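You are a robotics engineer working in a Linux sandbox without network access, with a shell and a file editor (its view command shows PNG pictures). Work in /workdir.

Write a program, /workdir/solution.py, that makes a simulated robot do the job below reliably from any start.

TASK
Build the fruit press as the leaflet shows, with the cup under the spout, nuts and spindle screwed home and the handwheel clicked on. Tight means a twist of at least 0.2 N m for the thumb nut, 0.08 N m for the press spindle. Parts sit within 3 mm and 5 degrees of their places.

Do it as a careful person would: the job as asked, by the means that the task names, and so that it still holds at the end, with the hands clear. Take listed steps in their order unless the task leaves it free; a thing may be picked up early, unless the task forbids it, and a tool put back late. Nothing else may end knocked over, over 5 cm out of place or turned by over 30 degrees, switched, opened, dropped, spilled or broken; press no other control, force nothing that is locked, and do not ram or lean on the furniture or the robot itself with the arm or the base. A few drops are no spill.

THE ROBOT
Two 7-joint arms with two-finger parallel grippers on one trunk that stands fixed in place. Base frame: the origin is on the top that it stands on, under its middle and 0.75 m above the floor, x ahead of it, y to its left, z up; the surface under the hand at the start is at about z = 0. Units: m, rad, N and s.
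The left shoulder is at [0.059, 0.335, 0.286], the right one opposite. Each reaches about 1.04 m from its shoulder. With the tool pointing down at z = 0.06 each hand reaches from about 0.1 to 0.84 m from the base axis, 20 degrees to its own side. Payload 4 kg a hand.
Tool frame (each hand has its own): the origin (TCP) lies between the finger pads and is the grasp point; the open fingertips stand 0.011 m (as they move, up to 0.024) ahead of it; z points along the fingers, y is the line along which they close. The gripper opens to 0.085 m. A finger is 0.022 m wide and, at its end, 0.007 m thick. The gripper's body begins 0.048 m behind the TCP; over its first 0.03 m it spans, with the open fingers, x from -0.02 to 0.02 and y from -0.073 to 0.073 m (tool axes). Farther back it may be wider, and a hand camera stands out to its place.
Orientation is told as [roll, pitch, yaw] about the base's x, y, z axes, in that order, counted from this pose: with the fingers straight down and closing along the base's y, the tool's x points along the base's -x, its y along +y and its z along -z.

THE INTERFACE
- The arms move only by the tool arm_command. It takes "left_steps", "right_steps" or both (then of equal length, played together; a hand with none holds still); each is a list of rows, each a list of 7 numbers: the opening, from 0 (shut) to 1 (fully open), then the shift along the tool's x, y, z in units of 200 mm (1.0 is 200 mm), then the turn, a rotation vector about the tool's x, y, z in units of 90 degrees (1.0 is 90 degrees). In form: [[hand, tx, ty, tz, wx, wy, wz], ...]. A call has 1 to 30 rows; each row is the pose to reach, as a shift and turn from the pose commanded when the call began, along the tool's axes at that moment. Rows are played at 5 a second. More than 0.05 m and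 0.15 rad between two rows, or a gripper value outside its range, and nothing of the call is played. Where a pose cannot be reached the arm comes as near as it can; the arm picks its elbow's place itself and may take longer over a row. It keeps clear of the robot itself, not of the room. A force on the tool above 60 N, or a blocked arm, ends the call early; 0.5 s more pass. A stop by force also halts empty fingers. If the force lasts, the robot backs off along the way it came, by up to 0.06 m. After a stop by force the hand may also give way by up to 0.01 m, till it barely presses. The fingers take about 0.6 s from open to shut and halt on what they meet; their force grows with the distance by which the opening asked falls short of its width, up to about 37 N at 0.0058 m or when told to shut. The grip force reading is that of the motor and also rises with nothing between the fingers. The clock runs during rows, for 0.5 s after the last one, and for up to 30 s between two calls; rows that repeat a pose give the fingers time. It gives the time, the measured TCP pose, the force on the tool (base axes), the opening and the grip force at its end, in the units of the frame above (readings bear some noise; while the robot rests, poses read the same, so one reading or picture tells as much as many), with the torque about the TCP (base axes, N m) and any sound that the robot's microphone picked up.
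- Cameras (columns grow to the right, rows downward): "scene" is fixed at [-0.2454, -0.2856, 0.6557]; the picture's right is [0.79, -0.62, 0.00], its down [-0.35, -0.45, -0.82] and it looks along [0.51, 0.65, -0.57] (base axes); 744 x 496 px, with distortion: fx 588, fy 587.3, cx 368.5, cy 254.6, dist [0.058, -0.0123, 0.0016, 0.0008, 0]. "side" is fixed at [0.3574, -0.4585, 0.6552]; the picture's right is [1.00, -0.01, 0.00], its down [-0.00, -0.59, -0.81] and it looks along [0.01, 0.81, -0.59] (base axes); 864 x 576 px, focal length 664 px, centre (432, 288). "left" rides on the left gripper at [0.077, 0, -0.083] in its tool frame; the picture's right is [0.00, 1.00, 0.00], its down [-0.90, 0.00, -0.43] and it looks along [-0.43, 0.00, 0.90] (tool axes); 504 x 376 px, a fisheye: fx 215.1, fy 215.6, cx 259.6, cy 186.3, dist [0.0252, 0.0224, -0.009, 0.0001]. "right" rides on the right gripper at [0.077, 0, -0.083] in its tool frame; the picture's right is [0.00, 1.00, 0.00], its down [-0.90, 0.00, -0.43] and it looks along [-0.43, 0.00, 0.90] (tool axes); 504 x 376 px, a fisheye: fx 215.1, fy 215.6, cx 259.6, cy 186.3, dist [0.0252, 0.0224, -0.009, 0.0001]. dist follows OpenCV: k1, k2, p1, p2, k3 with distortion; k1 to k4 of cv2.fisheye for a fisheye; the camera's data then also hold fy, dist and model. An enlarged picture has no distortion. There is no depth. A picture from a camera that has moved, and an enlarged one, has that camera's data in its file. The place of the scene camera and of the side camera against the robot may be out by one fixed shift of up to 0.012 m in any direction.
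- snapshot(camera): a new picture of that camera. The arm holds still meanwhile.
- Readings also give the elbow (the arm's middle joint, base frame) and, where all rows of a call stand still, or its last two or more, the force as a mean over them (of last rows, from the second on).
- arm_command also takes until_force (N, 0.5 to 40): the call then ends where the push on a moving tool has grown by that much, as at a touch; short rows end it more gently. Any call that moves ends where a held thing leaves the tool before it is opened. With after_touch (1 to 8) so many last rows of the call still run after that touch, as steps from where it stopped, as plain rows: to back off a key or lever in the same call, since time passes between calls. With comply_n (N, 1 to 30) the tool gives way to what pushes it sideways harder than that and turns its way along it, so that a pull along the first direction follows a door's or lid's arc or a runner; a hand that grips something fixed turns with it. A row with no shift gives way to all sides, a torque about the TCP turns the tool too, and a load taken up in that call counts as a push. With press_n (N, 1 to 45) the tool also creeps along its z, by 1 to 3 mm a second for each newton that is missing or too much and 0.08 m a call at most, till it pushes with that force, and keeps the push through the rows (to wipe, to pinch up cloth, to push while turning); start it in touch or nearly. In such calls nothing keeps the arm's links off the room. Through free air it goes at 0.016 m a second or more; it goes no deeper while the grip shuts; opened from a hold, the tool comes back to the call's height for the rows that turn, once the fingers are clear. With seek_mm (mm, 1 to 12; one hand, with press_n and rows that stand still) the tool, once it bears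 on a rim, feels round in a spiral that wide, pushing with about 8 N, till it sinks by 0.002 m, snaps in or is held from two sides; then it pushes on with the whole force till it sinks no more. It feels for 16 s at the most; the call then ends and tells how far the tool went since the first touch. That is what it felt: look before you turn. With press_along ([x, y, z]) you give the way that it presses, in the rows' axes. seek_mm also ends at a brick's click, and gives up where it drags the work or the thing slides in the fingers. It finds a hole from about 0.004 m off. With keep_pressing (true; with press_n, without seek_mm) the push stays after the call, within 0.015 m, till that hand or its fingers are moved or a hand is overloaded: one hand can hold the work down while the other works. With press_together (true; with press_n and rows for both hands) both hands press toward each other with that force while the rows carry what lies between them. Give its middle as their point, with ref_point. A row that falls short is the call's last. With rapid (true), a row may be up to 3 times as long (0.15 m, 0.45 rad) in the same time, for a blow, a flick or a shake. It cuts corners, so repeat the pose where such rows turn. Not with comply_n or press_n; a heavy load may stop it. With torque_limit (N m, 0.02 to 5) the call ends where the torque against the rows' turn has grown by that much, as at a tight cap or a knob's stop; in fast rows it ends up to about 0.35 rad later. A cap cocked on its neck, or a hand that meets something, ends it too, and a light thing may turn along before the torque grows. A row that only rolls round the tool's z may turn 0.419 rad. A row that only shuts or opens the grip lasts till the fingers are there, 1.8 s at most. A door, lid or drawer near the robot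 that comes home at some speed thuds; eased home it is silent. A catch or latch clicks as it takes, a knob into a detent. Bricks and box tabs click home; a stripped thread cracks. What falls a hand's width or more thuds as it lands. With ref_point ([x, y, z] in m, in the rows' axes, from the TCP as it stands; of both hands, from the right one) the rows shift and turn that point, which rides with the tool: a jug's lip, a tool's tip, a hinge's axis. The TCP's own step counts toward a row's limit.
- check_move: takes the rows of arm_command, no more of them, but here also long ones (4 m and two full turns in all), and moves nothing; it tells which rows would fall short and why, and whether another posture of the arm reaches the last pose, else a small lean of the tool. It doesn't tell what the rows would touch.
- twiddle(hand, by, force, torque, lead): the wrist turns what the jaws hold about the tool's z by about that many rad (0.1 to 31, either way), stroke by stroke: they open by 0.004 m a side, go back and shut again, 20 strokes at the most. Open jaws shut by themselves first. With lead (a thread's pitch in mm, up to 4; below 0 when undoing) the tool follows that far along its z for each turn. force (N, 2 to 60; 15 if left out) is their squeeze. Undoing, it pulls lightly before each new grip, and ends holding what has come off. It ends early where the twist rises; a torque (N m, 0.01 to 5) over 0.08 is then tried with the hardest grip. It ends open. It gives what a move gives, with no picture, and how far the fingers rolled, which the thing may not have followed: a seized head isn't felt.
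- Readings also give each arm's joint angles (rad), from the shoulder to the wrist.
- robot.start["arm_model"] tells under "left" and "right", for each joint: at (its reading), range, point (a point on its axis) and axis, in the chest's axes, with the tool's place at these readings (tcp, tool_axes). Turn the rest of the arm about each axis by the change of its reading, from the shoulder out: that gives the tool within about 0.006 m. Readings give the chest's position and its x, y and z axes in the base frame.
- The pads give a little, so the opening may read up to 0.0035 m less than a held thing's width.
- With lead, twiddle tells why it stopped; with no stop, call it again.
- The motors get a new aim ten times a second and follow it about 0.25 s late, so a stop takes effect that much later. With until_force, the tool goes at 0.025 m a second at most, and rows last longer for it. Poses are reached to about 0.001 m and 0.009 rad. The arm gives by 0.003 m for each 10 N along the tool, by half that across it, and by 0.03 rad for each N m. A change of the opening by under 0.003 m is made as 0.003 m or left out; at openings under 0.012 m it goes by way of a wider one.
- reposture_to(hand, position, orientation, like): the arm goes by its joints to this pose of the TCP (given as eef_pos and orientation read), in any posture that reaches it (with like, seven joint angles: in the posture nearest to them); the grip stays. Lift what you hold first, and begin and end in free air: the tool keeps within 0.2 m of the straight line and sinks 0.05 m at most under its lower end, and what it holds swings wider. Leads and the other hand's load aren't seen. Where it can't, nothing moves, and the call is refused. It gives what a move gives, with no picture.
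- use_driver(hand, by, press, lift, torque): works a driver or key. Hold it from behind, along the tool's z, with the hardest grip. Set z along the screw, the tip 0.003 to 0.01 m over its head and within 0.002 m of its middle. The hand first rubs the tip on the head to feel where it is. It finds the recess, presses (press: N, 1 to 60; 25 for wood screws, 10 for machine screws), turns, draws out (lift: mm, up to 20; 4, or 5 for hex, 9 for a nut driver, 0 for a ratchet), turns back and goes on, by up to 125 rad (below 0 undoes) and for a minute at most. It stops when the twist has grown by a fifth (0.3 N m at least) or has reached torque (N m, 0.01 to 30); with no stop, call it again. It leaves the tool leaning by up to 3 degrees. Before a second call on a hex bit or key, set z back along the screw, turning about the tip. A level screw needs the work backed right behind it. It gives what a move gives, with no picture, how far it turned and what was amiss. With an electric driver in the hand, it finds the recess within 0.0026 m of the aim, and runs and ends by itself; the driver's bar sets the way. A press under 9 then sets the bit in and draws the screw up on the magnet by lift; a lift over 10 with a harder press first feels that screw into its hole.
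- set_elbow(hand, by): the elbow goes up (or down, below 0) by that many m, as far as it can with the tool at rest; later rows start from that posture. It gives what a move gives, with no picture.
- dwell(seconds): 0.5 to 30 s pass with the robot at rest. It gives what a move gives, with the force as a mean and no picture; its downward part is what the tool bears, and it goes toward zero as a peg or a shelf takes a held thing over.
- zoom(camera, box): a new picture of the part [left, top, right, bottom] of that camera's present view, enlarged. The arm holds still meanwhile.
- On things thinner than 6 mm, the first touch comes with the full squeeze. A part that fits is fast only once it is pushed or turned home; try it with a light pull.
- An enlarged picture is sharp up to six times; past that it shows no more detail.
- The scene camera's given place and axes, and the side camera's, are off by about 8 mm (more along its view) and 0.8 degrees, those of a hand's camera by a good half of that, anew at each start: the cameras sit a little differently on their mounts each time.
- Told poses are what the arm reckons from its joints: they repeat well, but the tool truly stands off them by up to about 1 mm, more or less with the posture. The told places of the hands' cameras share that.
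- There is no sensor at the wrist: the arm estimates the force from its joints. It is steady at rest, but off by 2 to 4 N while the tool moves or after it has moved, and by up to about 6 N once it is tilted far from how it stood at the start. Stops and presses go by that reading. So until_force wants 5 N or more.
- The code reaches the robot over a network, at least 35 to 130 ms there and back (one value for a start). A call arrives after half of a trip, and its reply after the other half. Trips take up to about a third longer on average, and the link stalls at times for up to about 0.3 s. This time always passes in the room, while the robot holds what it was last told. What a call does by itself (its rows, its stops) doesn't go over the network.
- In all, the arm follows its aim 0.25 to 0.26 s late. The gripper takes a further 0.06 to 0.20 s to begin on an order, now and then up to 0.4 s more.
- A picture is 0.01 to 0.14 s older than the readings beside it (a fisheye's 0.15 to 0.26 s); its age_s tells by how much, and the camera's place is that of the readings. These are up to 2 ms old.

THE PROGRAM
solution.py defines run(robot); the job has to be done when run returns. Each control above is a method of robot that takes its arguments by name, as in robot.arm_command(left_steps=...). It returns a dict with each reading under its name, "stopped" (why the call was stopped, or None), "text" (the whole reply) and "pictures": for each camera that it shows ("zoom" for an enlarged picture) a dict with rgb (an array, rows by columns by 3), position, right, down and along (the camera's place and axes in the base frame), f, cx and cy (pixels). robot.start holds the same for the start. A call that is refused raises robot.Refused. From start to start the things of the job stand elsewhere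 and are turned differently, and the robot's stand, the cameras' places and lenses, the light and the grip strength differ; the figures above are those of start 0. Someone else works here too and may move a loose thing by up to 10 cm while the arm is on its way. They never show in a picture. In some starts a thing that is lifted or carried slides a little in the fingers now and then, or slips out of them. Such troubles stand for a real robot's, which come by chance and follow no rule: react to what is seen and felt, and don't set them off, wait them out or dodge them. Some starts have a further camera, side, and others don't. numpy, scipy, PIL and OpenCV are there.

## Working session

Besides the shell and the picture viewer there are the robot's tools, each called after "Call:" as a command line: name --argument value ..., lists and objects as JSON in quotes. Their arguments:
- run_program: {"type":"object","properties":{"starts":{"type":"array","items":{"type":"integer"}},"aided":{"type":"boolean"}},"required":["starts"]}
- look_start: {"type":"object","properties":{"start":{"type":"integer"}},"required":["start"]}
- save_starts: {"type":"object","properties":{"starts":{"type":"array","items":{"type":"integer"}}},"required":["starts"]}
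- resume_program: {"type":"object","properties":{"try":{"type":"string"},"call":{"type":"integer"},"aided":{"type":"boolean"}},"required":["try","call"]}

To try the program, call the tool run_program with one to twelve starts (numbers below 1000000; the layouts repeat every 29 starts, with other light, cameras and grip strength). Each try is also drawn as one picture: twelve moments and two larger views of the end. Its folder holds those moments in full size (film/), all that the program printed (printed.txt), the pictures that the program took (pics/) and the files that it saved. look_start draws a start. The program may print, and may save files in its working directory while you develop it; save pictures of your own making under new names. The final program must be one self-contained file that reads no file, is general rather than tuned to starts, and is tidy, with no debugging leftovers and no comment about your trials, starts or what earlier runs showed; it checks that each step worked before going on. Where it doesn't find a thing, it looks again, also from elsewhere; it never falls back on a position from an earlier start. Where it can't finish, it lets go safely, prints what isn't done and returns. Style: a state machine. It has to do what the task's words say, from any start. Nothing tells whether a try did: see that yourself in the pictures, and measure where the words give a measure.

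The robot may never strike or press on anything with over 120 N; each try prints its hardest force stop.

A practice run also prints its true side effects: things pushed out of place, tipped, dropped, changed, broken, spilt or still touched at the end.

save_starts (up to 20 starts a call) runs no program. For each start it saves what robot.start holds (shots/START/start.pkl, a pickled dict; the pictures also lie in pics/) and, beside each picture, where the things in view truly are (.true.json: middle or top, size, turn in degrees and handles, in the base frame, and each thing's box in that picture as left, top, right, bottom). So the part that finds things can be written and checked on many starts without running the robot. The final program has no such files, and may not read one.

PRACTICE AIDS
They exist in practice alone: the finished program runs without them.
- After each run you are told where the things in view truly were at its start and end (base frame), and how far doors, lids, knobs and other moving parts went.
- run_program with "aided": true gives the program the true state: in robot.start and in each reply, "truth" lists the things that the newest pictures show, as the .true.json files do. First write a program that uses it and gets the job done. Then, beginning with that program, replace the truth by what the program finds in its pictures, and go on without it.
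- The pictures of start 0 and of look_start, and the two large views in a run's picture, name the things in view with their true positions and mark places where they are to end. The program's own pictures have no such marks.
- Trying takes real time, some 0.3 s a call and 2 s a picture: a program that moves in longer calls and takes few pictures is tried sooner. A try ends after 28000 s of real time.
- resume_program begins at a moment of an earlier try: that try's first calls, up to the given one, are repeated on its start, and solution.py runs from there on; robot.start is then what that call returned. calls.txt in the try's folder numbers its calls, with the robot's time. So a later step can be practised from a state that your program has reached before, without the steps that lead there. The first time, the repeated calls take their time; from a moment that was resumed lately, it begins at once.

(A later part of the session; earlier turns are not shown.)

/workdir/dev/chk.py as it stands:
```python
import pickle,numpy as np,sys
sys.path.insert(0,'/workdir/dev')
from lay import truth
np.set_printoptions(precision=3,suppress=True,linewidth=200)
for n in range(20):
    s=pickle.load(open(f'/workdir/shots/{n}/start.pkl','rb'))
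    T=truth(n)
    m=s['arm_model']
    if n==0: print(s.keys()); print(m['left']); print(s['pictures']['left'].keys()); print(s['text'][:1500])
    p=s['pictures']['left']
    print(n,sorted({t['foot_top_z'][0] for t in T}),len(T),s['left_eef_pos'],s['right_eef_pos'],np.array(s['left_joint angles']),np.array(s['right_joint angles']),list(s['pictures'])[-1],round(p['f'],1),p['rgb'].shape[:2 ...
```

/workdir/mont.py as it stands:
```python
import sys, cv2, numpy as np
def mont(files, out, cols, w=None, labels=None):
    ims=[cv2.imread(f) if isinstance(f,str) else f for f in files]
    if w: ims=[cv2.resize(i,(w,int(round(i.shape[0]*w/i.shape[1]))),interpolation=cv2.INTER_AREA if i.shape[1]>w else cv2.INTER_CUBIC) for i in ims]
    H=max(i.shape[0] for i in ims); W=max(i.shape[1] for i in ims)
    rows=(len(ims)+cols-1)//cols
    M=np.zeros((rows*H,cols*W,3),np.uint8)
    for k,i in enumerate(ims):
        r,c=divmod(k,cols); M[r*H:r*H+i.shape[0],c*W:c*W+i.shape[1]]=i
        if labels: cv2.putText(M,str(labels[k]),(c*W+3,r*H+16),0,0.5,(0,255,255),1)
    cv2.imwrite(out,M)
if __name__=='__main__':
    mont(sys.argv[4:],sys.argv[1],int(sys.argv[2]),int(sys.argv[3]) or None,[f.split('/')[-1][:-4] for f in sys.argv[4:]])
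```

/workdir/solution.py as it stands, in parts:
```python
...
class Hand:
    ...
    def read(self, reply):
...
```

Call:
run_program --starts '[146,149,151,153,156,158,160,162,164,166,170,172]'

```text
start 146: the program ran to its end; ended at 1691 s after 861 calls; force stops 0; side effects: none; picture: runs/051_start146/film.png
truly, at the start (base frame, m): press stand middle [0.341, -0.033, 0.101], turned -89.0 degrees; juice cup middle [0.246, 0.115, 0.02], turned 84.0 degrees; juice pan middle [0.373, 0.179, 0.012], turned -91.0 degrees; oak stave middle [0.214, -0.184, 0.047], turned -102.0 degrees; oak stave middle [0.199, -0.255, 0.047], turned -102.0 degrees; oak stave middle [0.253, -0.192, 0.047], turned -102.0 degrees; oak stave middle [0.238, -0.263, 0.047], turned -102.0 degrees; oak stave middle [0.292, -0.2, 0.047], turned -102.0 degrees; oak stave middle [0.278, -0.271, 0.047], turned -102.0 degrees; basket hoop middle [0.055, 0.17, 0.008], turned 112.0 degrees; press plunger middle [0.4, -0.217, 0.039], turned -77.0 degrees; press yoke middle [0.148, -0.02, 0.01], turned 121.0 degrees; thumb nut middle [0.34, 0.345, 0.008], turned 94.0 degrees; thumb nut middle [0.129, -0.245, 0.008], turned 22.0 degrees; press spindle middle [0.111, -0.15, 0.014], turned 179.0 degrees; handwheel middle [0.615, -0.304, 0.009], turned 128.0 degrees
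truly, at the end (base frame, m): press stand middle [0.341, -0.033, 0.101], turned -89.0 degrees; juice cup middle [0.276, -0.034, 0.033], turned 33.0 degrees; juice pan middle [0.36, -0.032, 0.072], turned -88.0 degrees; oak stave middle [0.407, -0.051, 0.099], turned -118.0 degrees; oak stave middle [0.338, -0.013, 0.099], turned -118.0 degrees; oak stave middle [0.371, 0.008, 0.099], turned -177.0 degrees; oak stave middle [0.339, -0.053, 0.099], turned -57.0 degrees; oak stave middle [0.374, -0.072, 0.099], turned -177.0 degrees; oak stave middle [0.406, -0.011, 0.099], turned -57.0 degrees; basket hoop middle [0.372, -0.031, 0.129], turned 92.0 degrees; press plunger middle [0.373, -0.032, 0.115], turned -84.0 degrees; press yoke middle [0.372, -0.031, 0.176], turned 91.0 degrees; thumb nut middle [0.37, 0.051, 0.19], turned 29.0 degrees; thumb nut middle [0.373, -0.115, 0.19], turned -89.0 degrees; press spindle middle [0.372, -0.031, 0.187], turned 49.0 degrees; handwheel middle [0.372, -0.031, 0.211], turned 121.0 degrees
cup: in place
pan: in place
stave 1: in place
stave 2: in place
stave 3: in place
stave 4: in place
stave 5: in place
stave 6: in place
grip: the hoop is not where it seemed to be
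hoop: in place
plunger: in place
yoke: in place
thumb nut 1: screwed home
thumb nut 2: screwed home
spindle: screwed home
handwheel: clicked on
The fruit press is built.

start 149: the program ran to its end; ended at 1631 s after 846 calls; force stops 0; side effects: none; picture: runs/051_start149/film.png
truly, at the start (base frame, m): press stand middle [0.391, 0.013, 0.101], turned -83.0 degrees; juice cup middle [0.327, 0.268, 0.02], turned 90.0 degrees; juice pan middle [0.483, 0.351, 0.012], turned -37.0 degrees; oak stave middle [0.286, -0.213, 0.047], turned -93.0 degrees; oak stave middle [0.282, -0.285, 0.047], turned -93.0 degrees; oak stave middle [0.326, -0.215, 0.047], turned -93.0 degrees; oak stave middle [0.322, -0.287, 0.047], turned -93.0 degrees; oak stave middle [0.366, -0.217, 0.047], turned -93.0 degrees; oak stave middle [0.362, -0.289, 0.047], turned -93.0 degrees; basket hoop middle [0.196, 0.203, 0.008], turned -15.0 degrees; press plunger middle [0.112, 0.027, 0.039], turned 61.0 degrees; press yoke middle [0.232, 0.013, 0.01], turned -92.0 degrees; thumb nut middle [0.143, -0.062, 0.008], turned 151.0 degrees; thumb nut middle [0.168, -0.293, 0.008], turned 32.0 degrees; press spindle middle [0.459, -0.194, 0.014], turned -84.0 degrees; handwheel middle [0.558, -0.271, 0.009], turned -46.0 degrees
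truly, at the end (base frame, m): press stand middle [0.391, 0.013, 0.101], turned -83.0 degrees; juice cup middle [0.326, 0.005, 0.033], turned 52.0 degrees; juice pan middle [0.408, 0.016, 0.072], turned -83.0 degrees; oak stave middle [0.457, 0.001, 0.099], turned -113.0 degrees; oak stave middle [0.385, 0.033, 0.099], turned -113.0 degrees; oak stave middle [0.416, 0.057, 0.099], turned 7.0 degrees; oak stave middle [0.389, -0.006, 0.099], turned -54.0 degrees; oak stave middle [0.425, -0.022, 0.099], turned 7.0 degrees; oak stave middle [0.453, 0.04, 0.099], turned -53.0 degrees; basket hoop middle [0.42, 0.018, 0.129], turned -23.0 degrees; press plunger middle [0.42, 0.018, 0.115], turned 159.0 degrees; press yoke middle [0.421, 0.017, 0.176], turned -83.0 degrees; thumb nut middle [0.431, -0.065, 0.19], turned 150.0 degrees; thumb nut middle [0.411, 0.099, 0.19], turned -12.0 degrees; press spindle middle [0.421, 0.017, 0.187], turned -91.0 degrees; handwheel middle [0.421, 0.017, 0.211], turned -32.0 degrees
cup: in place
pan: in place
stave 1: in place
stave 2: in place
stave 3: in place
stave 4: in place
stave 5: in place
stave 6: in place
hoop: in place
plunger: in place
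yoke: in place
thumb nut 1: screwed home
thumb nut 2: screwed home
spindle: screwed home
handwheel: clicked on
The fruit press is built.

start 151: the program ran to its end; ended at 1565 s after 806 calls; force stops 0; side effects: none; picture: runs/051_start151/film.png
truly, at the start (base frame, m): press stand middle [0.371, 0.028, 0.101], turned -88.0 degrees; juice cup middle [0.139, 0.194, 0.02], turned -89.0 degrees; juice pan middle [0.433, 0.235, 0.012], turned -91.0 degrees; oak stave middle [0.273, -0.167, 0.047], turned -90.0 degrees; oak stave middle [0.274, -0.239, 0.047], turned -90.0 degrees; oak stave middle [0.313, -0.167, 0.047], turned -90.0 degrees; oak stave middle [0.314, -0.239, 0.047], turned -90.0 degrees; oak stave middle [0.353, -0.167, 0.047], turned -90.0 degrees; oak stave middle [0.354, -0.239, 0.047], turned -90.0 degrees; basket hoop middle [0.259, 0.272, 0.008], turned -88.0 degrees; press plunger middle [0.434, -0.161, 0.039], turned 172.0 degrees; press yoke middle [0.213, 0.009, 0.01], turned -92.0 degrees; thumb nut middle [0.222, 0.162, 0.008], turned 26.0 degrees; thumb nut middle [0.152, -0.102, 0.008], turned 78.0 degrees; press spindle middle [0.124, -0.185, 0.014], turned 162.0 degrees; handwheel middle [0.579, -0.228, 0.009], turned -54.0 degrees
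truly, at the end (base frame, m): press stand middle [0.37, 0.028, 0.101], turned -88.0 degrees; juice cup middle [0.304, 0.027, 0.033], turned -139.0 degrees; juice pan middle [0.389, 0.029, 0.072], turned -88.0 degrees; oak stave middle [0.436, 0.011, 0.099], turned -118.0 degrees; oak stave middle [0.366, 0.048, 0.099], turned -119.0 degrees; oak stave middle [0.4, 0.07, 0.099], turned 2.0 degrees; oak stave middle [0.368, 0.009, 0.099], turned -58.0 degrees; oak stave middle [0.403, -0.01, 0.099], turned 2.0 degrees; oak stave middle [0.436, 0.05, 0.099], turned -59.0 degrees; basket hoop middle [0.401, 0.031, 0.129], turned -88.0 degrees; press plunger middle [0.401, 0.031, 0.115], turned -154.0 degrees; press yoke middle [0.401, 0.029, 0.176], turned -88.0 degrees; thumb nut middle [0.398, 0.112, 0.19], turned -23.0 degrees; thumb nut middle [0.403, -0.054, 0.19], turned 86.0 degrees; press spindle middle [0.401, 0.029, 0.187], turned 49.0 degrees; handwheel middle [0.401, 0.029, 0.211], turned 37.0 degrees
cup: in place
pan: in place
stave 1: in place
stave 2: in place
stave 3: in place
stave 4: in place
stave 5: in place
stave 6: in place
hoop: in place
plunger: in place
yoke: in place
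thumb nut 1: screwed home
thumb nut 2: screwed home
spindle: screwed home
handwheel: clicked on
The fruit press is built.

start 153: the program ran to its end; ended at 1700 s after 853 calls; force stops 0; side effects: none; picture: runs/051_start153/film.png
truly, at the start (base frame, m): press stand middle [0.394, 0.22, 0.101], turned -93.0 degrees; juice cup middle [0.107, 0.473, 0.02], turned -171.0 degrees; juice pan middle [0.4, 0.428, 0.012], turned 9.0 degrees; oak stave middle [0.255, 0.004, 0.047], turned -97.0 degrees; oak stave middle [0.247, -0.068, 0.047], turned -97.0 degrees; oak stave middle [0.295, -0.001, 0.047], turned -97.0 degrees; oak stave middle [0.286, -0.072, 0.047], turned -97.0 degrees; oak stave middle [0.335, -0.005, 0.047], turned -97.0 degrees; oak stave middle [0.326, -0.077, 0.047], turned -97.0 degrees; basket hoop middle [0.408, 0.603, 0.008], turned 80.0 degrees; press plunger middle [0.426, 0.025, 0.039], turned -81.0 degrees; press yoke middle [0.111, 0.173, 0.01], turned -97.0 degrees; thumb nut middle [0.227, 0.156, 0.008], turned 4.0 degrees; thumb nut middle [0.247, 0.425, 0.008], turned -171.0 degrees; press spindle middle [0.482, -0.157, 0.014], turned 172.0 degrees; handwheel middle [0.562, -0.083, 0.009], turned -70.0 degrees
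truly, at the end (base frame, m): press stand middle [0.394, 0.22, 0.101], turned -93.0 degrees; juice cup middle [0.327, 0.223, 0.033], turned 111.0 degrees; juice pan middle [0.411, 0.219, 0.072], turned -92.0 degrees; oak stave middle [0.457, 0.198, 0.099], turned -122.0 degrees; oak stave middle [0.39, 0.239, 0.099], turned -122.0 degrees; oak stave middle [0.425, 0.258, 0.099], turned 178.0 degrees; oak stave middle [0.389, 0.2, 0.099], turned -62.0 degrees; oak stave middle [0.422, 0.179, 0.099], turned -2.0 degrees; oak stave middle [0.459, 0.237, 0.099], turned -62.0 degrees; basket hoop middle [0.424, 0.219, 0.129], turned -92.0 degrees; press plunger middle [0.425, 0.218, 0.115], turned -47.0 degrees; press yoke middle [0.424, 0.218, 0.176], turned 87.0 degrees; thumb nut middle [0.42, 0.136, 0.19], turned -38.0 degrees; thumb nut middle [0.428, 0.302, 0.19], turned 133.0 degrees; press spindle middle [0.424, 0.218, 0.187], turned -45.0 degrees; handwheel middle [0.424, 0.218, 0.211], turned -43.0 degrees
cup: in place
pan: in place
stave 1: in place
stave 2: in place
stave 3: in place
stave 4: in place
stave 5: in place
stave 6: in place
hoop: in place
plunger: in place
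grip: the yoke is not where it seemed to be
yoke: in place
thumb nut 1: screwed home
thumb nut 2: screwed home
spindle: screwed home
handwheel: clicked on
The fruit press is built.

start 156: the program ran to its end; ended at 1646 s after 881 calls; force stops 0; side effects: none; picture: runs/051_start156/film.png
truly, at the start (base frame, m): press stand middle [0.38, 0.405, 0.101], turned -89.0 degrees; juice cup middle [0.391, 0.812, 0.02], turned -44.0 degrees; juice pan middle [0.388, 0.622, 0.012], turned -91.0 degrees; oak stave middle [0.249, 0.21, 0.047], turned -98.0 degrees; oak stave middle [0.239, 0.139, 0.047], turned -98.0 degrees; oak stave middle [0.289, 0.204, 0.047], turned -98.0 degrees; oak stave middle [0.278, 0.133, 0.047], turned -98.0 degrees; oak stave middle [0.329, 0.199, 0.047], turned -98.0 degrees; oak stave middle [0.318, 0.127, 0.047], turned -98.0 degrees; basket hoop middle [0.123, 0.655, 0.008], turned -40.0 degrees; press plunger middle [0.409, 0.244, 0.039], turned -96.0 degrees; press yoke middle [0.235, 0.452, 0.01], turned -85.0 degrees; thumb nut middle [0.168, 0.402, 0.008], turned -83.0 degrees; thumb nut middle [0.268, 0.587, 0.008], turned -112.0 degrees; press spindle middle [0.584, 0.117, 0.014], turned -136.0 degrees; handwheel middle [0.505, 0.189, 0.009], turned -90.0 degrees
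truly, at the end (base frame, m): press stand middle [0.38, 0.405, 0.101], turned -89.0 degrees; juice cup middle [0.315, 0.403, 0.033], turned -95.0 degrees; juice pan middle [0.397, 0.406, 0.072], turned -89.0 degrees; oak stave middle [0.445, 0.387, 0.099], turned 61.0 degrees; oak stave middle [0.375, 0.424, 0.099], turned 61.0 degrees; oak stave middle [0.41, 0.446, 0.099], turned 2.0 degrees; oak stave middle [0.376, 0.386, 0.099], turned -59.0 degrees; oak stave middle [0.41, 0.366, 0.099], turned 2.0 degrees; oak stave middle [0.445, 0.426, 0.099], turned -58.0 degrees; basket hoop middle [0.41, 0.405, 0.129], turned -29.0 degrees; press plunger middle [0.41, 0.404, 0.115], turned -50.0 degrees; press yoke middle [0.411, 0.404, 0.176], turned -89.0 degrees; thumb nut middle [0.412, 0.322, 0.19], turned -178.0 degrees; thumb nut middle [0.409, 0.488, 0.19], turned -145.0 degrees; press spindle middle [0.411, 0.404, 0.187], turned -37.0 degrees; handwheel middle [0.411, 0.404, 0.211], turned 16.0 degrees
cup: in place
grip: the pan is not where it seemed to be
pan: in place
stave 1: in place
stave 2: in place
stave 3: in place
stave 4: in place
stave 5: in place
stave 6: in place
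hoop: in place
plunger: in place
yoke: in place
thumb nut 1: screwed home
thumb nut 2: screwed home
spindle: screwed home
handwheel: clicked on
The fruit press is built.

start 158: the program ran to its end; ended at 1937 s after 945 calls; force stops 0; side effects: none; picture: runs/051_start158/film.png
truly, at the start (base frame, m): press stand middle [0.327, 0.057, 0.101], turned -91.0 degrees; juice cup middle [0.122, 0.236, 0.02], turned 154.0 degrees; juice pan middle [0.292, 0.254, 0.012], turned 0.0 degrees; oak stave middle [0.242, -0.094, 0.047], turned -91.0 degrees; oak stave middle [0.241, -0.166, 0.047], turned -91.0 degrees; oak stave middle [0.282, -0.094, 0.047], turned -91.0 degrees; oak stave middle [0.281, -0.166, 0.047], turned -91.0 degrees; oak stave middle [0.322, -0.095, 0.047], turned -91.0 degrees; oak stave middle [0.321, -0.167, 0.047], turned -91.0 degrees; basket hoop middle [0.233, 0.443, 0.008], turned 82.0 degrees; press plunger middle [0.391, -0.113, 0.039], turned -178.0 degrees; press yoke middle [0.13, 0.003, 0.01], turned 59.0 degrees; thumb nut middle [0.183, 0.131, 0.008], turned -154.0 degrees; thumb nut middle [0.086, 0.163, 0.008], turned -60.0 degrees; press spindle middle [0.176, -0.195, 0.014], turned 175.0 degrees; handwheel middle [0.531, -0.258, 0.009], turned 175.0 degrees
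truly, at the end (base frame, m): press stand middle [0.327, 0.057, 0.101], turned -91.0 degrees; juice cup middle [0.261, 0.06, 0.033], turned 168.0 degrees; juice pan middle [0.344, 0.058, 0.072], turned -91.0 degrees; oak stave middle [0.391, 0.037, 0.099], turned -121.0 degrees; oak stave middle [0.323, 0.078, 0.099], turned -121.0 degrees; oak stave middle [0.358, 0.098, 0.099], turned -1.0 degrees; oak stave middle [0.322, 0.038, 0.099], turned -61.0 degrees; oak stave middle [0.356, 0.018, 0.099], turned 178.0 degrees; oak stave middle [0.392, 0.077, 0.099], turned -61.0 degrees; basket hoop middle [0.356, 0.057, 0.129], turned 29.0 degrees; press plunger middle [0.357, 0.057, 0.115], turned 169.0 degrees; press yoke middle [0.357, 0.057, 0.176], turned 89.0 degrees; thumb nut middle [0.355, -0.026, 0.19], turned 153.0 degrees; thumb nut middle [0.359, 0.14, 0.19], turned -110.0 degrees; press spindle middle [0.357, 0.057, 0.187], turned -45.0 degrees; handwheel middle [0.357, 0.057, 0.211], turned -74.0 degrees
cup: in place
grip: the pan is not where it seemed to be
check: the pan is not where it seemed to be
check: the pan is not where it seemed to be
pan: in place
stave 1: in place
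stave 2: in place
stave 3: in place
stave 4: in place
stave 5: in place
stave 6: in place
hoop: in place
plunger: in place
yoke: in place
thumb nut 1: screwed home
thumb nut 2: screwed home
spindle: screwed home
handwheel: clicked on
The fruit press is built.

start 160: the program ran to its end; ended at 1922 s after 963 calls; force stops 0; side effects: none; picture: runs/051_start160/film.png
truly, at the start (base frame, m): press stand middle [0.414, 0.123, 0.101], turned -92.0 degrees; juice cup middle [0.267, 0.365, 0.02], turned 80.0 degrees; juice pan middle [0.39, 0.335, 0.012], turned -83.0 degrees; oak stave middle [0.286, -0.077, 0.047], turned -100.0 degrees; oak stave middle [0.273, -0.148, 0.047], turned -100.0 degrees; oak stave middle [0.325, -0.085, 0.047], turned -100.0 degrees; oak stave middle [0.312, -0.155, 0.047], turned -100.0 degrees; oak stave middle [0.365, -0.092, 0.047], turned -100.0 degrees; oak stave middle [0.352, -0.163, 0.047], turned -100.0 degrees; basket hoop middle [0.234, 0.248, 0.008], turned -174.0 degrees; press plunger middle [0.473, -0.044, 0.039], turned -6.0 degrees; press yoke middle [0.133, 0.13, 0.01], turned 15.0 degrees; thumb nut middle [0.139, 0.349, 0.008], turned 91.0 degrees; thumb nut middle [0.209, 0.008, 0.008], turned -141.0 degrees; press spindle middle [0.077, -0.143, 0.014], turned 29.0 degrees; handwheel middle [0.674, -0.176, 0.009], turned -27.0 degrees
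truly, at the end (base frame, m): press stand middle [0.414, 0.123, 0.101], turned -92.0 degrees; juice cup middle [0.348, 0.126, 0.033], turned 11.0 degrees; juice pan middle [0.432, 0.122, 0.072], turned -92.0 degrees; oak stave middle [0.478, 0.1, 0.099], turned -122.0 degrees; oak stave middle [0.411, 0.143, 0.099], turned -123.0 degrees; oak stave middle [0.447, 0.162, 0.099], turned -3.0 degrees; oak stave middle [0.409, 0.104, 0.099], turned -62.0 degrees; oak stave middle [0.443, 0.082, 0.099], turned -2.0 degrees; oak stave middle [0.479, 0.139, 0.099], turned 118.0 degrees; basket hoop middle [0.445, 0.122, 0.129], turned 148.0 degrees; press plunger middle [0.445, 0.123, 0.115], turned -4.0 degrees; press yoke middle [0.444, 0.121, 0.176], turned 87.0 degrees; thumb nut middle [0.447, 0.205, 0.19], turned -118.0 degrees; thumb nut middle [0.44, 0.039, 0.19], turned 179.0 degrees; press spindle middle [0.444, 0.121, 0.187], turned 120.0 degrees; handwheel middle [0.444, 0.121, 0.211], turned 166.0 degrees
cup: in place
pan: in place
stave 1: in place
stave 2: in place
stave 3: in place
carry: the part slipped out of the fingers
carry: the part slipped out of the fingers
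stave 4: in place
stave 5: in place
stave 6: in place
hoop: in place
plunger: in place
yoke: in place
thumb nut 1: screwed home
thumb nut 2: screwed home
spindle: screwed home
handwheel: clicked on
The fruit press is built.

start 162: the program ran to its end; ended at 1617 s after 846 calls; force stops 0; side effects: none; picture: runs/051_start162/film.png
truly, at the start (base frame, m): press stand middle [0.412, -0.001, 0.101], turned -89.0 degrees; juice cup middle [0.562, 0.337, 0.02], turned 81.0 degrees; juice pan middle [0.383, 0.21, 0.012], turned -84.0 degrees; oak stave middle [0.279, -0.163, 0.047], turned -95.0 degrees; oak stave middle [0.274, -0.234, 0.047], turned -95.0 degrees; oak stave middle [0.319, -0.166, 0.047], turned -95.0 degrees; oak stave middle [0.313, -0.238, 0.047], turned -95.0 degrees; oak stave middle [0.359, -0.169, 0.047], turned -95.0 degrees; oak stave middle [0.353, -0.241, 0.047], turned -95.0 degrees; basket hoop middle [0.217, 0.284, 0.008], turned 166.0 degrees; press plunger middle [0.45, -0.163, 0.039], turned -84.0 degrees; press yoke middle [0.236, 0.061, 0.01], turned -101.0 degrees; thumb nut middle [0.099, -0.039, 0.008], turned 78.0 degrees; thumb nut middle [0.156, -0.036, 0.008], turned -138.0 degrees; press spindle middle [0.217, -0.302, 0.014], turned 104.0 degrees; handwheel middle [0.574, -0.256, 0.009], turned -133.0 degrees
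truly, at the end (base frame, m): press stand middle [0.412, -0.001, 0.101], turned -89.0 degrees; juice cup middle [0.347, -0.001, 0.033], turned 59.0 degrees; juice pan middle [0.429, -0.001, 0.072], turned -89.0 degrees; oak stave middle [0.476, -0.02, 0.099], turned -119.0 degrees; oak stave middle [0.407, 0.019, 0.099], turned -119.0 degrees; oak stave middle [0.441, 0.04, 0.099], turned 1.0 degrees; oak stave middle [0.408, -0.021, 0.099], turned -59.0 degrees; oak stave middle [0.442, -0.04, 0.099], turned 1.0 degrees; oak stave middle [0.476, 0.019, 0.099], turned -59.0 degrees; basket hoop middle [0.442, -0.002, 0.129], turned 151.0 degrees; press plunger middle [0.442, -0.002, 0.115], turned -68.0 degrees; press yoke middle [0.442, -0.001, 0.176], turned -89.0 degrees; thumb nut middle [0.441, 0.083, 0.19], turned 59.0 degrees; thumb nut middle [0.443, -0.083, 0.19], turned -158.0 degrees; press spindle middle [0.442, -0.001, 0.187], turned 143.0 degrees; handwheel middle [0.442, -0.001, 0.211], turned -20.0 degrees
cup: in place
pan: in place
stave 1: in place
stave 2: in place
stave 3: in place
stave 4: in place
stave 5: in place
stave 6: in place
hoop: in place
plunger: in place
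yoke: in place
thumb nut 1: screwed home
grip: the nut is not where it seemed to be
thumb nut 2: screwed home
spindle: screwed home
handwheel: clicked on
The fruit press is built.

start 164: the program ran to its end; ended at 1868 s after 950 calls; force stops 0; side effects: none; picture: runs/051_start164/film.png
truly, at the start (base frame, m): press stand middle [0.337, 0.261, 0.101], turned -106.0 degrees; juice cup middle [0.234, 0.578, 0.02], turned -49.0 degrees; juice pan middle [0.372, 0.47, 0.012], turned -90.0 degrees; oak stave middle [0.229, 0.09, 0.047], turned -91.0 degrees; oak stave middle [0.228, 0.018, 0.047], turned -91.0 degrees; oak stave middle [0.269, 0.089, 0.047], turned -91.0 degrees; oak stave middle [0.268, 0.017, 0.047], turned -91.0 degrees; oak stave middle [0.309, 0.088, 0.047], turned -91.0 degrees; oak stave middle [0.308, 0.016, 0.047], turned -91.0 degrees; basket hoop middle [0.111, 0.548, 0.008], turned 71.0 degrees; press plunger middle [0.46, -0.108, 0.039], turned -86.0 degrees; press yoke middle [0.161, 0.292, 0.01], turned 91.0 degrees; thumb nut middle [0.044, 0.23, 0.008], turned 33.0 degrees; thumb nut middle [0.072, 0.16, 0.008], turned -175.0 degrees; press spindle middle [0.273, -0.073, 0.014], turned -177.0 degrees; handwheel middle [0.432, 0.059, 0.009], turned -78.0 degrees
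truly, at the end (base frame, m): press stand middle [0.337, 0.261, 0.101], turned -106.0 degrees; juice cup middle [0.274, 0.279, 0.033], turned -124.0 degrees; juice pan middle [0.353, 0.256, 0.072], turned -106.0 degrees; oak stave middle [0.393, 0.225, 0.099], turned -136.0 degrees; oak stave middle [0.338, 0.281, 0.099], turned 44.0 degrees; oak stave middle [0.377, 0.292, 0.099], turned -15.0 degrees; oak stave middle [0.327, 0.243, 0.099], turned -76.0 degrees; oak stave middle [0.355, 0.215, 0.099], turned -15.0 degrees; oak stave middle [0.404, 0.263, 0.099], turned -75.0 degrees; basket hoop middle [0.365, 0.254, 0.129], turned 75.0 degrees; press plunger middle [0.366, 0.253, 0.115], turned -52.0 degrees; press yoke middle [0.366, 0.253, 0.176], turned 74.0 degrees; thumb nut middle [0.342, 0.173, 0.19], turned -109.0 degrees; thumb nut middle [0.389, 0.332, 0.19], turned 86.0 degrees; press spindle middle [0.366, 0.253, 0.187], turned 143.0 degrees; handwheel middle [0.366, 0.253, 0.211], turned -57.0 degrees
cup: in place
pan: in place
stave 1: in place
stave 2: in place
stave 3: in place
stave 4: in place
stave 5: in place
stave 6: in place
hoop: in place
plunger: in place
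yoke: in place
grip: the nut is not where it seemed to be
carry: the hand has no room where it is to go
thumb nut 1: screwed home
thumb nut 2: screwed home
spindle: screwed home
handwheel: clicked on
The fruit press is built.

start 166: the program ran to its end; ended at 1611 s after 835 calls; force stops 0; side effects: none; picture: runs/051_start166/film.png
truly, at the start (base frame, m): press stand middle [0.345, 0.398, 0.101], turned -91.0 degrees; juice cup middle [0.33, 0.716, 0.02], turned 82.0 degrees; juice pan middle [0.418, 0.601, 0.012], turned -94.0 degrees; oak stave middle [0.265, 0.224, 0.047], turned -80.0 degrees; oak stave middle [0.278, 0.153, 0.047], turned -80.0 degrees; oak stave middle [0.305, 0.231, 0.047], turned -80.0 degrees; oak stave middle [0.317, 0.16, 0.047], turned -80.0 degrees; oak stave middle [0.344, 0.238, 0.047], turned -80.0 degrees; oak stave middle [0.357, 0.167, 0.047], turned -80.0 degrees; basket hoop middle [0.123, 0.634, 0.008], turned -14.0 degrees; press plunger middle [0.144, 0.181, 0.039], turned 139.0 degrees; press yoke middle [0.18, 0.397, 0.01], turned 73.0 degrees; thumb nut middle [0.275, 0.644, 0.008], turned -155.0 degrees; thumb nut middle [0.255, 0.08, 0.008], turned -37.0 degrees; press spindle middle [0.491, 0.044, 0.014], turned -49.0 degrees; handwheel middle [0.535, 0.146, 0.009], turned -95.0 degrees
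truly, at the end (base frame, m): press stand middle [0.345, 0.398, 0.101], turned -90.0 degrees; juice cup middle [0.279, 0.399, 0.033], turned 29.0 degrees; juice pan middle [0.362, 0.398, 0.072], turned -90.0 degrees; oak stave middle [0.409, 0.378, 0.099], turned 61.0 degrees; oak stave middle [0.34, 0.418, 0.099], turned 60.0 degrees; oak stave middle [0.375, 0.438, 0.099], turned 0.0 degrees; oak stave middle [0.341, 0.378, 0.099], turned -60.0 degrees; oak stave middle [0.375, 0.358, 0.099], turned 0.0 degrees; oak stave middle [0.409, 0.417, 0.099], turned -60.0 degrees; basket hoop middle [0.375, 0.397, 0.129], turned -150.0 degrees; press plunger middle [0.376, 0.398, 0.115], turned -162.0 degrees; press yoke middle [0.375, 0.397, 0.176], turned 90.0 degrees; thumb nut middle [0.376, 0.481, 0.19], turned 156.0 degrees; thumb nut middle [0.374, 0.315, 0.19], turned -149.0 degrees; press spindle middle [0.375, 0.397, 0.187], turned 74.0 degrees; handwheel middle [0.375, 0.397, 0.211], turned -21.0 degrees
cup: in place
pan: in place
stave 1: in place
stave 2: in place
stave 3: in place
stave 4: in place
stave 5: in place
stave 6: in place
grip: the hoop is not where it seemed to be
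hoop: in place
plunger: in place
yoke: in place
thumb nut 1: screwed home
thumb nut 2: screwed home
spindle: screwed home
handwheel: clicked on
The fruit press is built.

start 170: the program ran to its end; ended at 1766 s after 901 calls; force stops 0; side effects: none; picture: runs/051_start170/film.png
truly, at the start (base frame, m): press stand middle [0.383, 0.017, 0.101], turned -89.0 degrees; juice cup middle [0.219, 0.385, 0.02], turned -151.0 degrees; juice pan middle [0.379, 0.238, 0.012], turned -88.0 degrees; oak stave middle [0.232, -0.17, 0.047], turned -83.0 degrees; oak stave middle [0.24, -0.241, 0.047], turned -83.0 degrees; oak stave middle [0.272, -0.165, 0.047], turned -83.0 degrees; oak stave middle [0.28, -0.236, 0.047], turned -83.0 degrees; oak stave middle [0.311, -0.16, 0.047], turned -83.0 degrees; oak stave middle [0.32, -0.232, 0.047], turned -83.0 degrees; basket hoop middle [0.164, 0.186, 0.008], turned -39.0 degrees; press plunger middle [0.474, -0.156, 0.039], turned -6.0 degrees; press yoke middle [0.195, -0.006, 0.01], turned 105.0 degrees; thumb nut middle [0.307, 0.099, 0.008], turned -83.0 degrees; thumb nut middle [0.375, -0.148, 0.008], turned -22.0 degrees; press spindle middle [0.596, -0.323, 0.014], turned 91.0 degrees; handwheel middle [0.529, -0.272, 0.009], turned -58.0 degrees
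truly, at the end (base frame, m): press stand middle [0.382, 0.017, 0.101], turned -89.0 degrees; juice cup middle [0.316, 0.017, 0.033], turned 128.0 degrees; juice pan middle [0.4, 0.018, 0.072], turned -89.0 degrees; oak stave middle [0.446, 0.038, 0.099], turned -59.0 degrees; oak stave middle [0.378, 0.037, 0.099], turned -119.0 degrees; oak stave middle [0.412, 0.059, 0.099], turned 2.0 degrees; oak stave middle [0.378, -0.003, 0.099], turned -58.0 degrees; oak stave middle [0.413, -0.021, 0.099], turned 1.0 degrees; oak stave middle [0.447, -0.001, 0.099], turned -119.0 degrees; basket hoop middle [0.412, 0.018, 0.129], turned -89.0 degrees; press plunger middle [0.412, 0.018, 0.115], turned -1.0 degrees; press yoke middle [0.412, 0.017, 0.176], turned 91.0 degrees; thumb nut middle [0.411, 0.101, 0.19], turned 150.0 degrees; thumb nut middle [0.413, -0.065, 0.19], turned -27.0 degrees; press spindle middle [0.412, 0.017, 0.187], turned 135.0 degrees; handwheel middle [0.412, 0.017, 0.211], turned -13.0 degrees
cup: in place
pan: in place
stave 1: in place
stave 2: in place
stave 3: in place
stave 4: in place
stave 5: in place
stave 6: in place
hoop: in place
plunger: in place
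yoke: in place
thumb nut 1: screwed home
thumb nut 2: screwed home
spindle: screwed home
handwheel: clicked on
The fruit press is built.

start 172: the program ran to its end; ended at 1584 s after 832 calls; force stops 0; side effects: none; picture: runs/051_start172/film.png
truly, at the start (base frame, m): press stand middle [0.375, 0.007, 0.101], turned 177.0 degrees; juice cup middle [0.276, 0.339, 0.02], turned -139.0 degrees; juice pan middle [0.443, 0.323, 0.012], turned 167.0 degrees; oak stave middle [0.265, -0.211, 0.047], turned -83.0 degrees; oak stave middle [0.273, -0.282, 0.047], turned -83.0 degrees; oak stave middle [0.304, -0.206, 0.047], turned -83.0 degrees; oak stave middle [0.313, -0.277, 0.047], turned -83.0 degrees; oak stave middle [0.344, -0.201, 0.047], turned -83.0 degrees; oak stave middle [0.353, -0.272, 0.047], turned -83.0 degrees; basket hoop middle [0.284, 0.231, 0.008], turned -86.0 degrees; press plunger middle [0.439, -0.154, 0.039], turned -87.0 degrees; press yoke middle [0.226, -0.019, 0.01], turned -89.0 degrees; thumb nut middle [0.115, 0.13, 0.008], turned -149.0 degrees; thumb nut middle [0.203, 0.131, 0.008], turned -76.0 degrees; press spindle middle [0.492, -0.255, 0.014], turned 168.0 degrees; handwheel middle [0.624, -0.28, 0.009], turned 72.0 degrees
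truly, at the end (base frame, m): press stand middle [0.375, 0.007, 0.101], turned 177.0 degrees; juice cup middle [0.379, 0.072, 0.033], turned -127.0 degrees; juice pan middle [0.375, -0.01, 0.072], turned 177.0 degrees; oak stave middle [0.353, -0.056, 0.099], turned -32.0 degrees; oak stave middle [0.396, 0.01, 0.099], turned -33.0 degrees; oak stave middle [0.415, -0.025, 0.099], turned -93.0 degrees; oak stave middle [0.356, 0.012, 0.099], turned 27.0 degrees; oak stave middle [0.335, -0.021, 0.099], turned -93.0 degrees; oak stave middle [0.393, -0.058, 0.099], turned -153.0 degrees; basket hoop middle [0.375, -0.023, 0.129], turned -123.0 degrees; press plunger middle [0.376, -0.023, 0.115], turned -86.0 degrees; press yoke middle [0.373, -0.023, 0.176], turned 177.0 degrees; thumb nut middle [0.456, -0.028, 0.19], turned 142.0 degrees; thumb nut middle [0.29, -0.018, 0.19], turned -112.0 degrees; press spindle middle [0.373, -0.023, 0.187], turned 99.0 degrees; handwheel middle [0.373, -0.023, 0.211], turned 145.0 degrees
cup: in place
pan: in place
stave 1: in place
stave 2: in place
stave 3: in place
stave 4: in place
stave 5: in place
stave 6: in place
hoop: in place
plunger: in place
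yoke: in place
thumb nut 1: screwed home
thumb nut 2: screwed home
spindle: screwed home
handwheel: clicked on
The fruit press is built.
```

```bash
cd /workdir; python3 - <<'E'
import re
s=open('tmp/chk.py').read()
new='''D={146:[(341,-33,-89),(276,-34),(360,-32,-88),(407,-51),(338,-13),(371,8),(339,-53),(374,-72),(406,-11),(372,-31),(373,-32),(372,-31),(370,51),(373,-115),(372,-31),(372,-31)],
149:[(391,13,-83),(326,5),(408,16,-83),(457,1),(385,33),(416,57),(389,-6),(425,-22),(453,40),(420,18),(420,18),(421,17),(431,-65),(411,99),(421,17),(421,17)],
151:[(370,28,-88),(304,27),(389,29,-88),(436,11),(366,48),(400,70),(368,9),(403,-10),(436,50),(401,31),(401,31),(401,29),(398,112),(403,-54),(401,29),(401,29)],
153:[(394,220,-93),(327,223),(411,219,-92),(457,198),(390,239),(425,258),(389,200),(422,179),(459,237),(424,219),(425,218),(424,218),(420,136),(428,302),(424,218),(424,218)],
156:[(380,405,-89),(315,403),(397,406,-89),(445,387),(375,424),(410,446),(376,386),(410,366),(445,426),(410,405),(410,404),(411,404),(412,322),(409,488),(411,404),(411,404)],
158:[(327,57,-91),(261,60),(344,58,-91),(391,37),(323,78),(358,98),(322,38),(356,18),(392,77),(356,57),(357,57),(357,57),(355,-26),(359,140),(357,57),(357,57)],
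160:[(414,123,-92),(348,126),(432,122,-92),(478,100),(411,143),(447,162),(409,104),(443,82),(479,139),(445,122),(445,123),(444,121),(447,205),(440,39),(444,121),(444,121)],
162:[(412,-1,-89),(347,-1),(429,-1,-89),(476,-20),(407,19),(441,40),(408,-21),(442,-40),(476,19),(442,-2),(442,-2),(442,-1),(441,83),(443,-83),(442,-1),(442,-1)],
164:[(337,261,-106),(274,279),(353,256,-106),(393,225),(338,281),(377,292),(327,243),(355,215),(404,263),(365,254),(366,253),(366,253),(342,173),(389,332),(366,253),(366,253)],
166:[(345,398,-90),(279,399),(362,398,-90),(409,378),(340,418),(375,438),(341,378),(375,358),(409,417),(375,397),(376,398),(375,397),(376,481),(374,315),(375,397),(375,397)],
170:[(382,17,-89),(316,17),(400,18,-89),(446,38),(378,37),(412,59),(378,-3),(413,-21),(447,-1),(412,18),(412,18),(412,17),(411,101),(413,-65),(412,17),(412,17)],
172:[(375,7,177),(379,72),(375,-10,177),(353,-56),(396,10),(415,-25),(356,12),(335,-21),(393,-58),(375,-23),(376,-23),(373,-23),(456,-28),(290,-18),(373,-23),(373,-23)]}
'''
exec(s[:s.index('D={')]+new+s[s.index('for s,d'):])
E
cmp solution.py runs/051_start158/solution.py && cmp solution.py runs/050_start152/solution.py && echo same file; ls runs/051_start158/pics | head -5; ls runs/051_start158/pics | wc -l; cat dev/pv.py | head -20; grep -n -E "zoom" runs/051_start158/calls.txt | sed -n '48,85p' | tr '\n' ';'
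```

```text
146 cup 1.0 pan 1.7/1 staves 2.4 hoop 1.8 plunger 2.1 (basket 0.5) yoke 1.8 nuts 0.7 spindle 1.8 wheel 1.8
149 cup 0.5 pan 0.9/0 staves 1.4 hoop 1.6 plunger 1.6 (basket 1.2) yoke 0.4 nuts 0.7 spindle 0.4 wheel 0.4
151 cup 1.3 pan 1.6/0 staves 2.3 hoop 2.2 plunger 2.2 (basket 1.4) yoke 1.0 nuts 0.9 spindle 1.0 wheel 1.0
153 cup 1.2 pan 0.5/1 staves 1.4 hoop 0.6 plunger 1.1 (basket 1.4) yoke 0.4 nuts 0.7 spindle 0.4 wheel 0.4
156 cup 1.3 pan 0.9/0 staves 1.1 hoop 0.5 plunger 1.5 (basket 1.8) yoke 1.8 nuts 0.8 spindle 1.8 wheel 1.8
158 cup 1.8 pan 1.4/0 staves 1.6 hoop 1.1 plunger 0.5 (basket 0.7) yoke 0.5 nuts 0.8 spindle 0.5 wheel 0.5
160 cup 0.7 pan 0.6/0 staves 1.8 hoop 1.0 plunger 1.5 (basket 1.4) yoke 1.0 nuts 1.1 spindle 1.0 wheel 1.0
162 cup 1.5 pan 0.6/0 staves 1.2 hoop 1.5 plunger 1.5 (basket 1.5) yoke 0.5 nuts 0.7 spindle 0.5 wheel 0.5
164 cup 0.5 pan 0.8/0 staves 1.2 hoop 1.5 plunger 0.3 (basket 0.4) yoke 0.3 nuts 1.0 spindle 0.3 wheel 0.3
166 cup 1.0 pan 0.5/0 staves 1.2 hoop 1.0 plunger 1.0 (basket 1.2) yoke 1.0 nuts 1.0 spindle 1.0 wheel 1.0
170 cup 1.2 pan 0.9/0 staves 1.6 hoop 0.5 plunger 0.5 (basket 0.4) yoke 0.5 nuts 0.7 spindle 0.5 wheel 0.5
172 cup 1.1 pan 1.0/0 staves 1.6 hoop 1.6 plunger 2.6 (basket 1.3) yoke 0.4 nuts 0.8 spindle 0.4 wheel 0.4
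same file
000_left.json
000_left.png
000_right.json
000_right.png
000_scene.json
504
"""pv.py RUN call call ... : pictures of a run by call number (a-b ranges) -> tmp/m.png"""
import sys,glob,os,cv2; sys.path.insert(0,'/workdir')
from mont import mont
d=sorted(glob.glob(f'/workdir/runs/*{sys.argv[1]}'))[-1]
z=[int(l.split()[0]) for l in open(d+'/calls.txt') if l.strip().endswith('zoom')]
p=sorted(glob.glob(d+'/pics/*_zoom.png'),key=lambda f:int(os.path.basename(f).split('_')[0]))
assert len(z)==len(p),(len(z),len(p))
m=dict(zip(z,p)); cs=[]
for a in sys.argv[2:]:
    lo,hi=(map(int,a.split('-')) if '-' in a else (int(a),int(a))); cs+=[c for c in z if lo<=c<=hi]
print(cs)
mont([cv2.imread(m[c]) for c in cs],'/workdir/tmp/m.png',min(len(cs),3 if len(cs)<10 else 4),None if len(cs)<10 else 378,[str(c) for c in cs])
85:85 171.1 s zoom;91:91 179.2 s zoom;100:100 191.2 s zoom;103:103 196.2 s zoom;104:104 196.4 s zoom;107:107 199.9 s zoom;108:108 200.0 s zoom;117:117 211.3 s zoom;122:122 225.6 s zoom;128:128 234.2 s zoom;132:132 241.3 s zoom;137:137 256.0 s zoom;139:139 262.1 s zoom;144:144 301.1 s zoom;150:150 310.2 s zoom;159:159 322.2 s zoom;160:160 322.8 s zoom;164:164 334.5 s zoom;170:170 343.4 s zoom;175:175 351.2 s zoom;177:177 357.0 s zoom;179:179 364.3 s zoom;186:186 414.3 s zoom;194:194 461.1 s zoom;201:201 506.2 s zoom;207:207 516.0 s zoom;216:216 528.1 s zoom;220:220 541.5 s zoom;226:226 550.9 s zoom;236:236 572.5 s zoom;238:238 579.7 s zoom;241:241 593.6 s zoom;244:244 606.7 s zoom;250:250 615.5 s zoom;259:259 627.6 s zoom;263:263 634.9 s zoom;264:264 635.0 s zoom;270:270 642.6 s zoom;
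```

View /workdir/runs/051_start158/film.png

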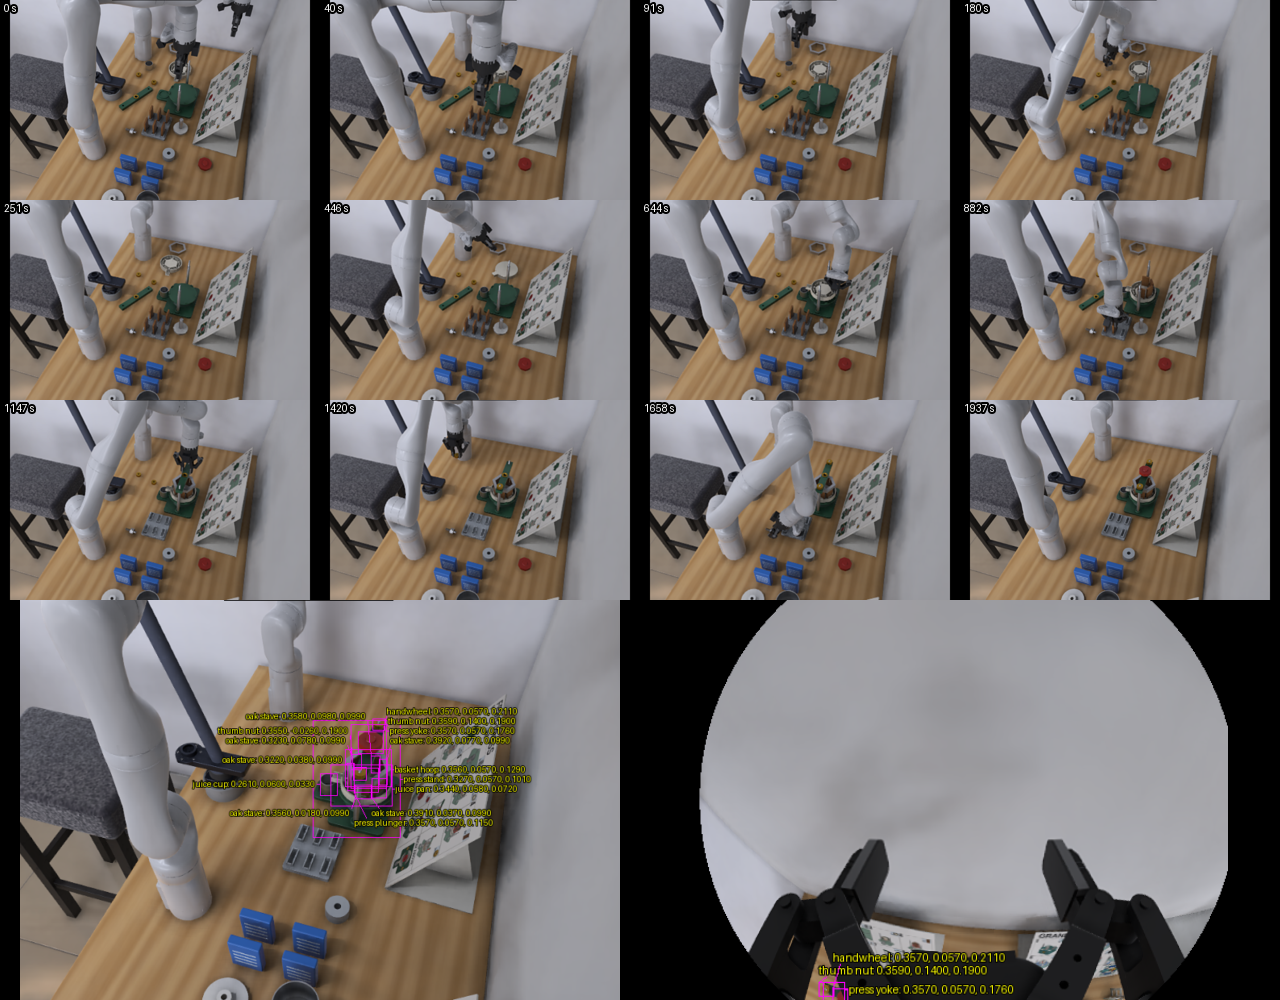

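```bash
cd /workdir && cmp solution.py tmp/solution_050.py && echo same && python -m py_compile solution.py && echo compiles && grep -nE "truth|open\(|pickle|np\.load|imread|imwrite" solution.py | head; wc -l solution.py; ls runs | tail -30
```

```text
same
compiles
2226 solution.py
049_start103
049_start71
049_start80
049_start82
049_start93
049_start97
050_start145
050_start147
050_start148
050_start150
050_start152
050_start154
050_start155
050_start157
050_start159
050_start161
050_start163
050_start169
051_start146
051_start149
051_start151
051_start153
051_start156
051_start158
051_start160
051_start162
051_start164
051_start166
051_start170
051_start172
```

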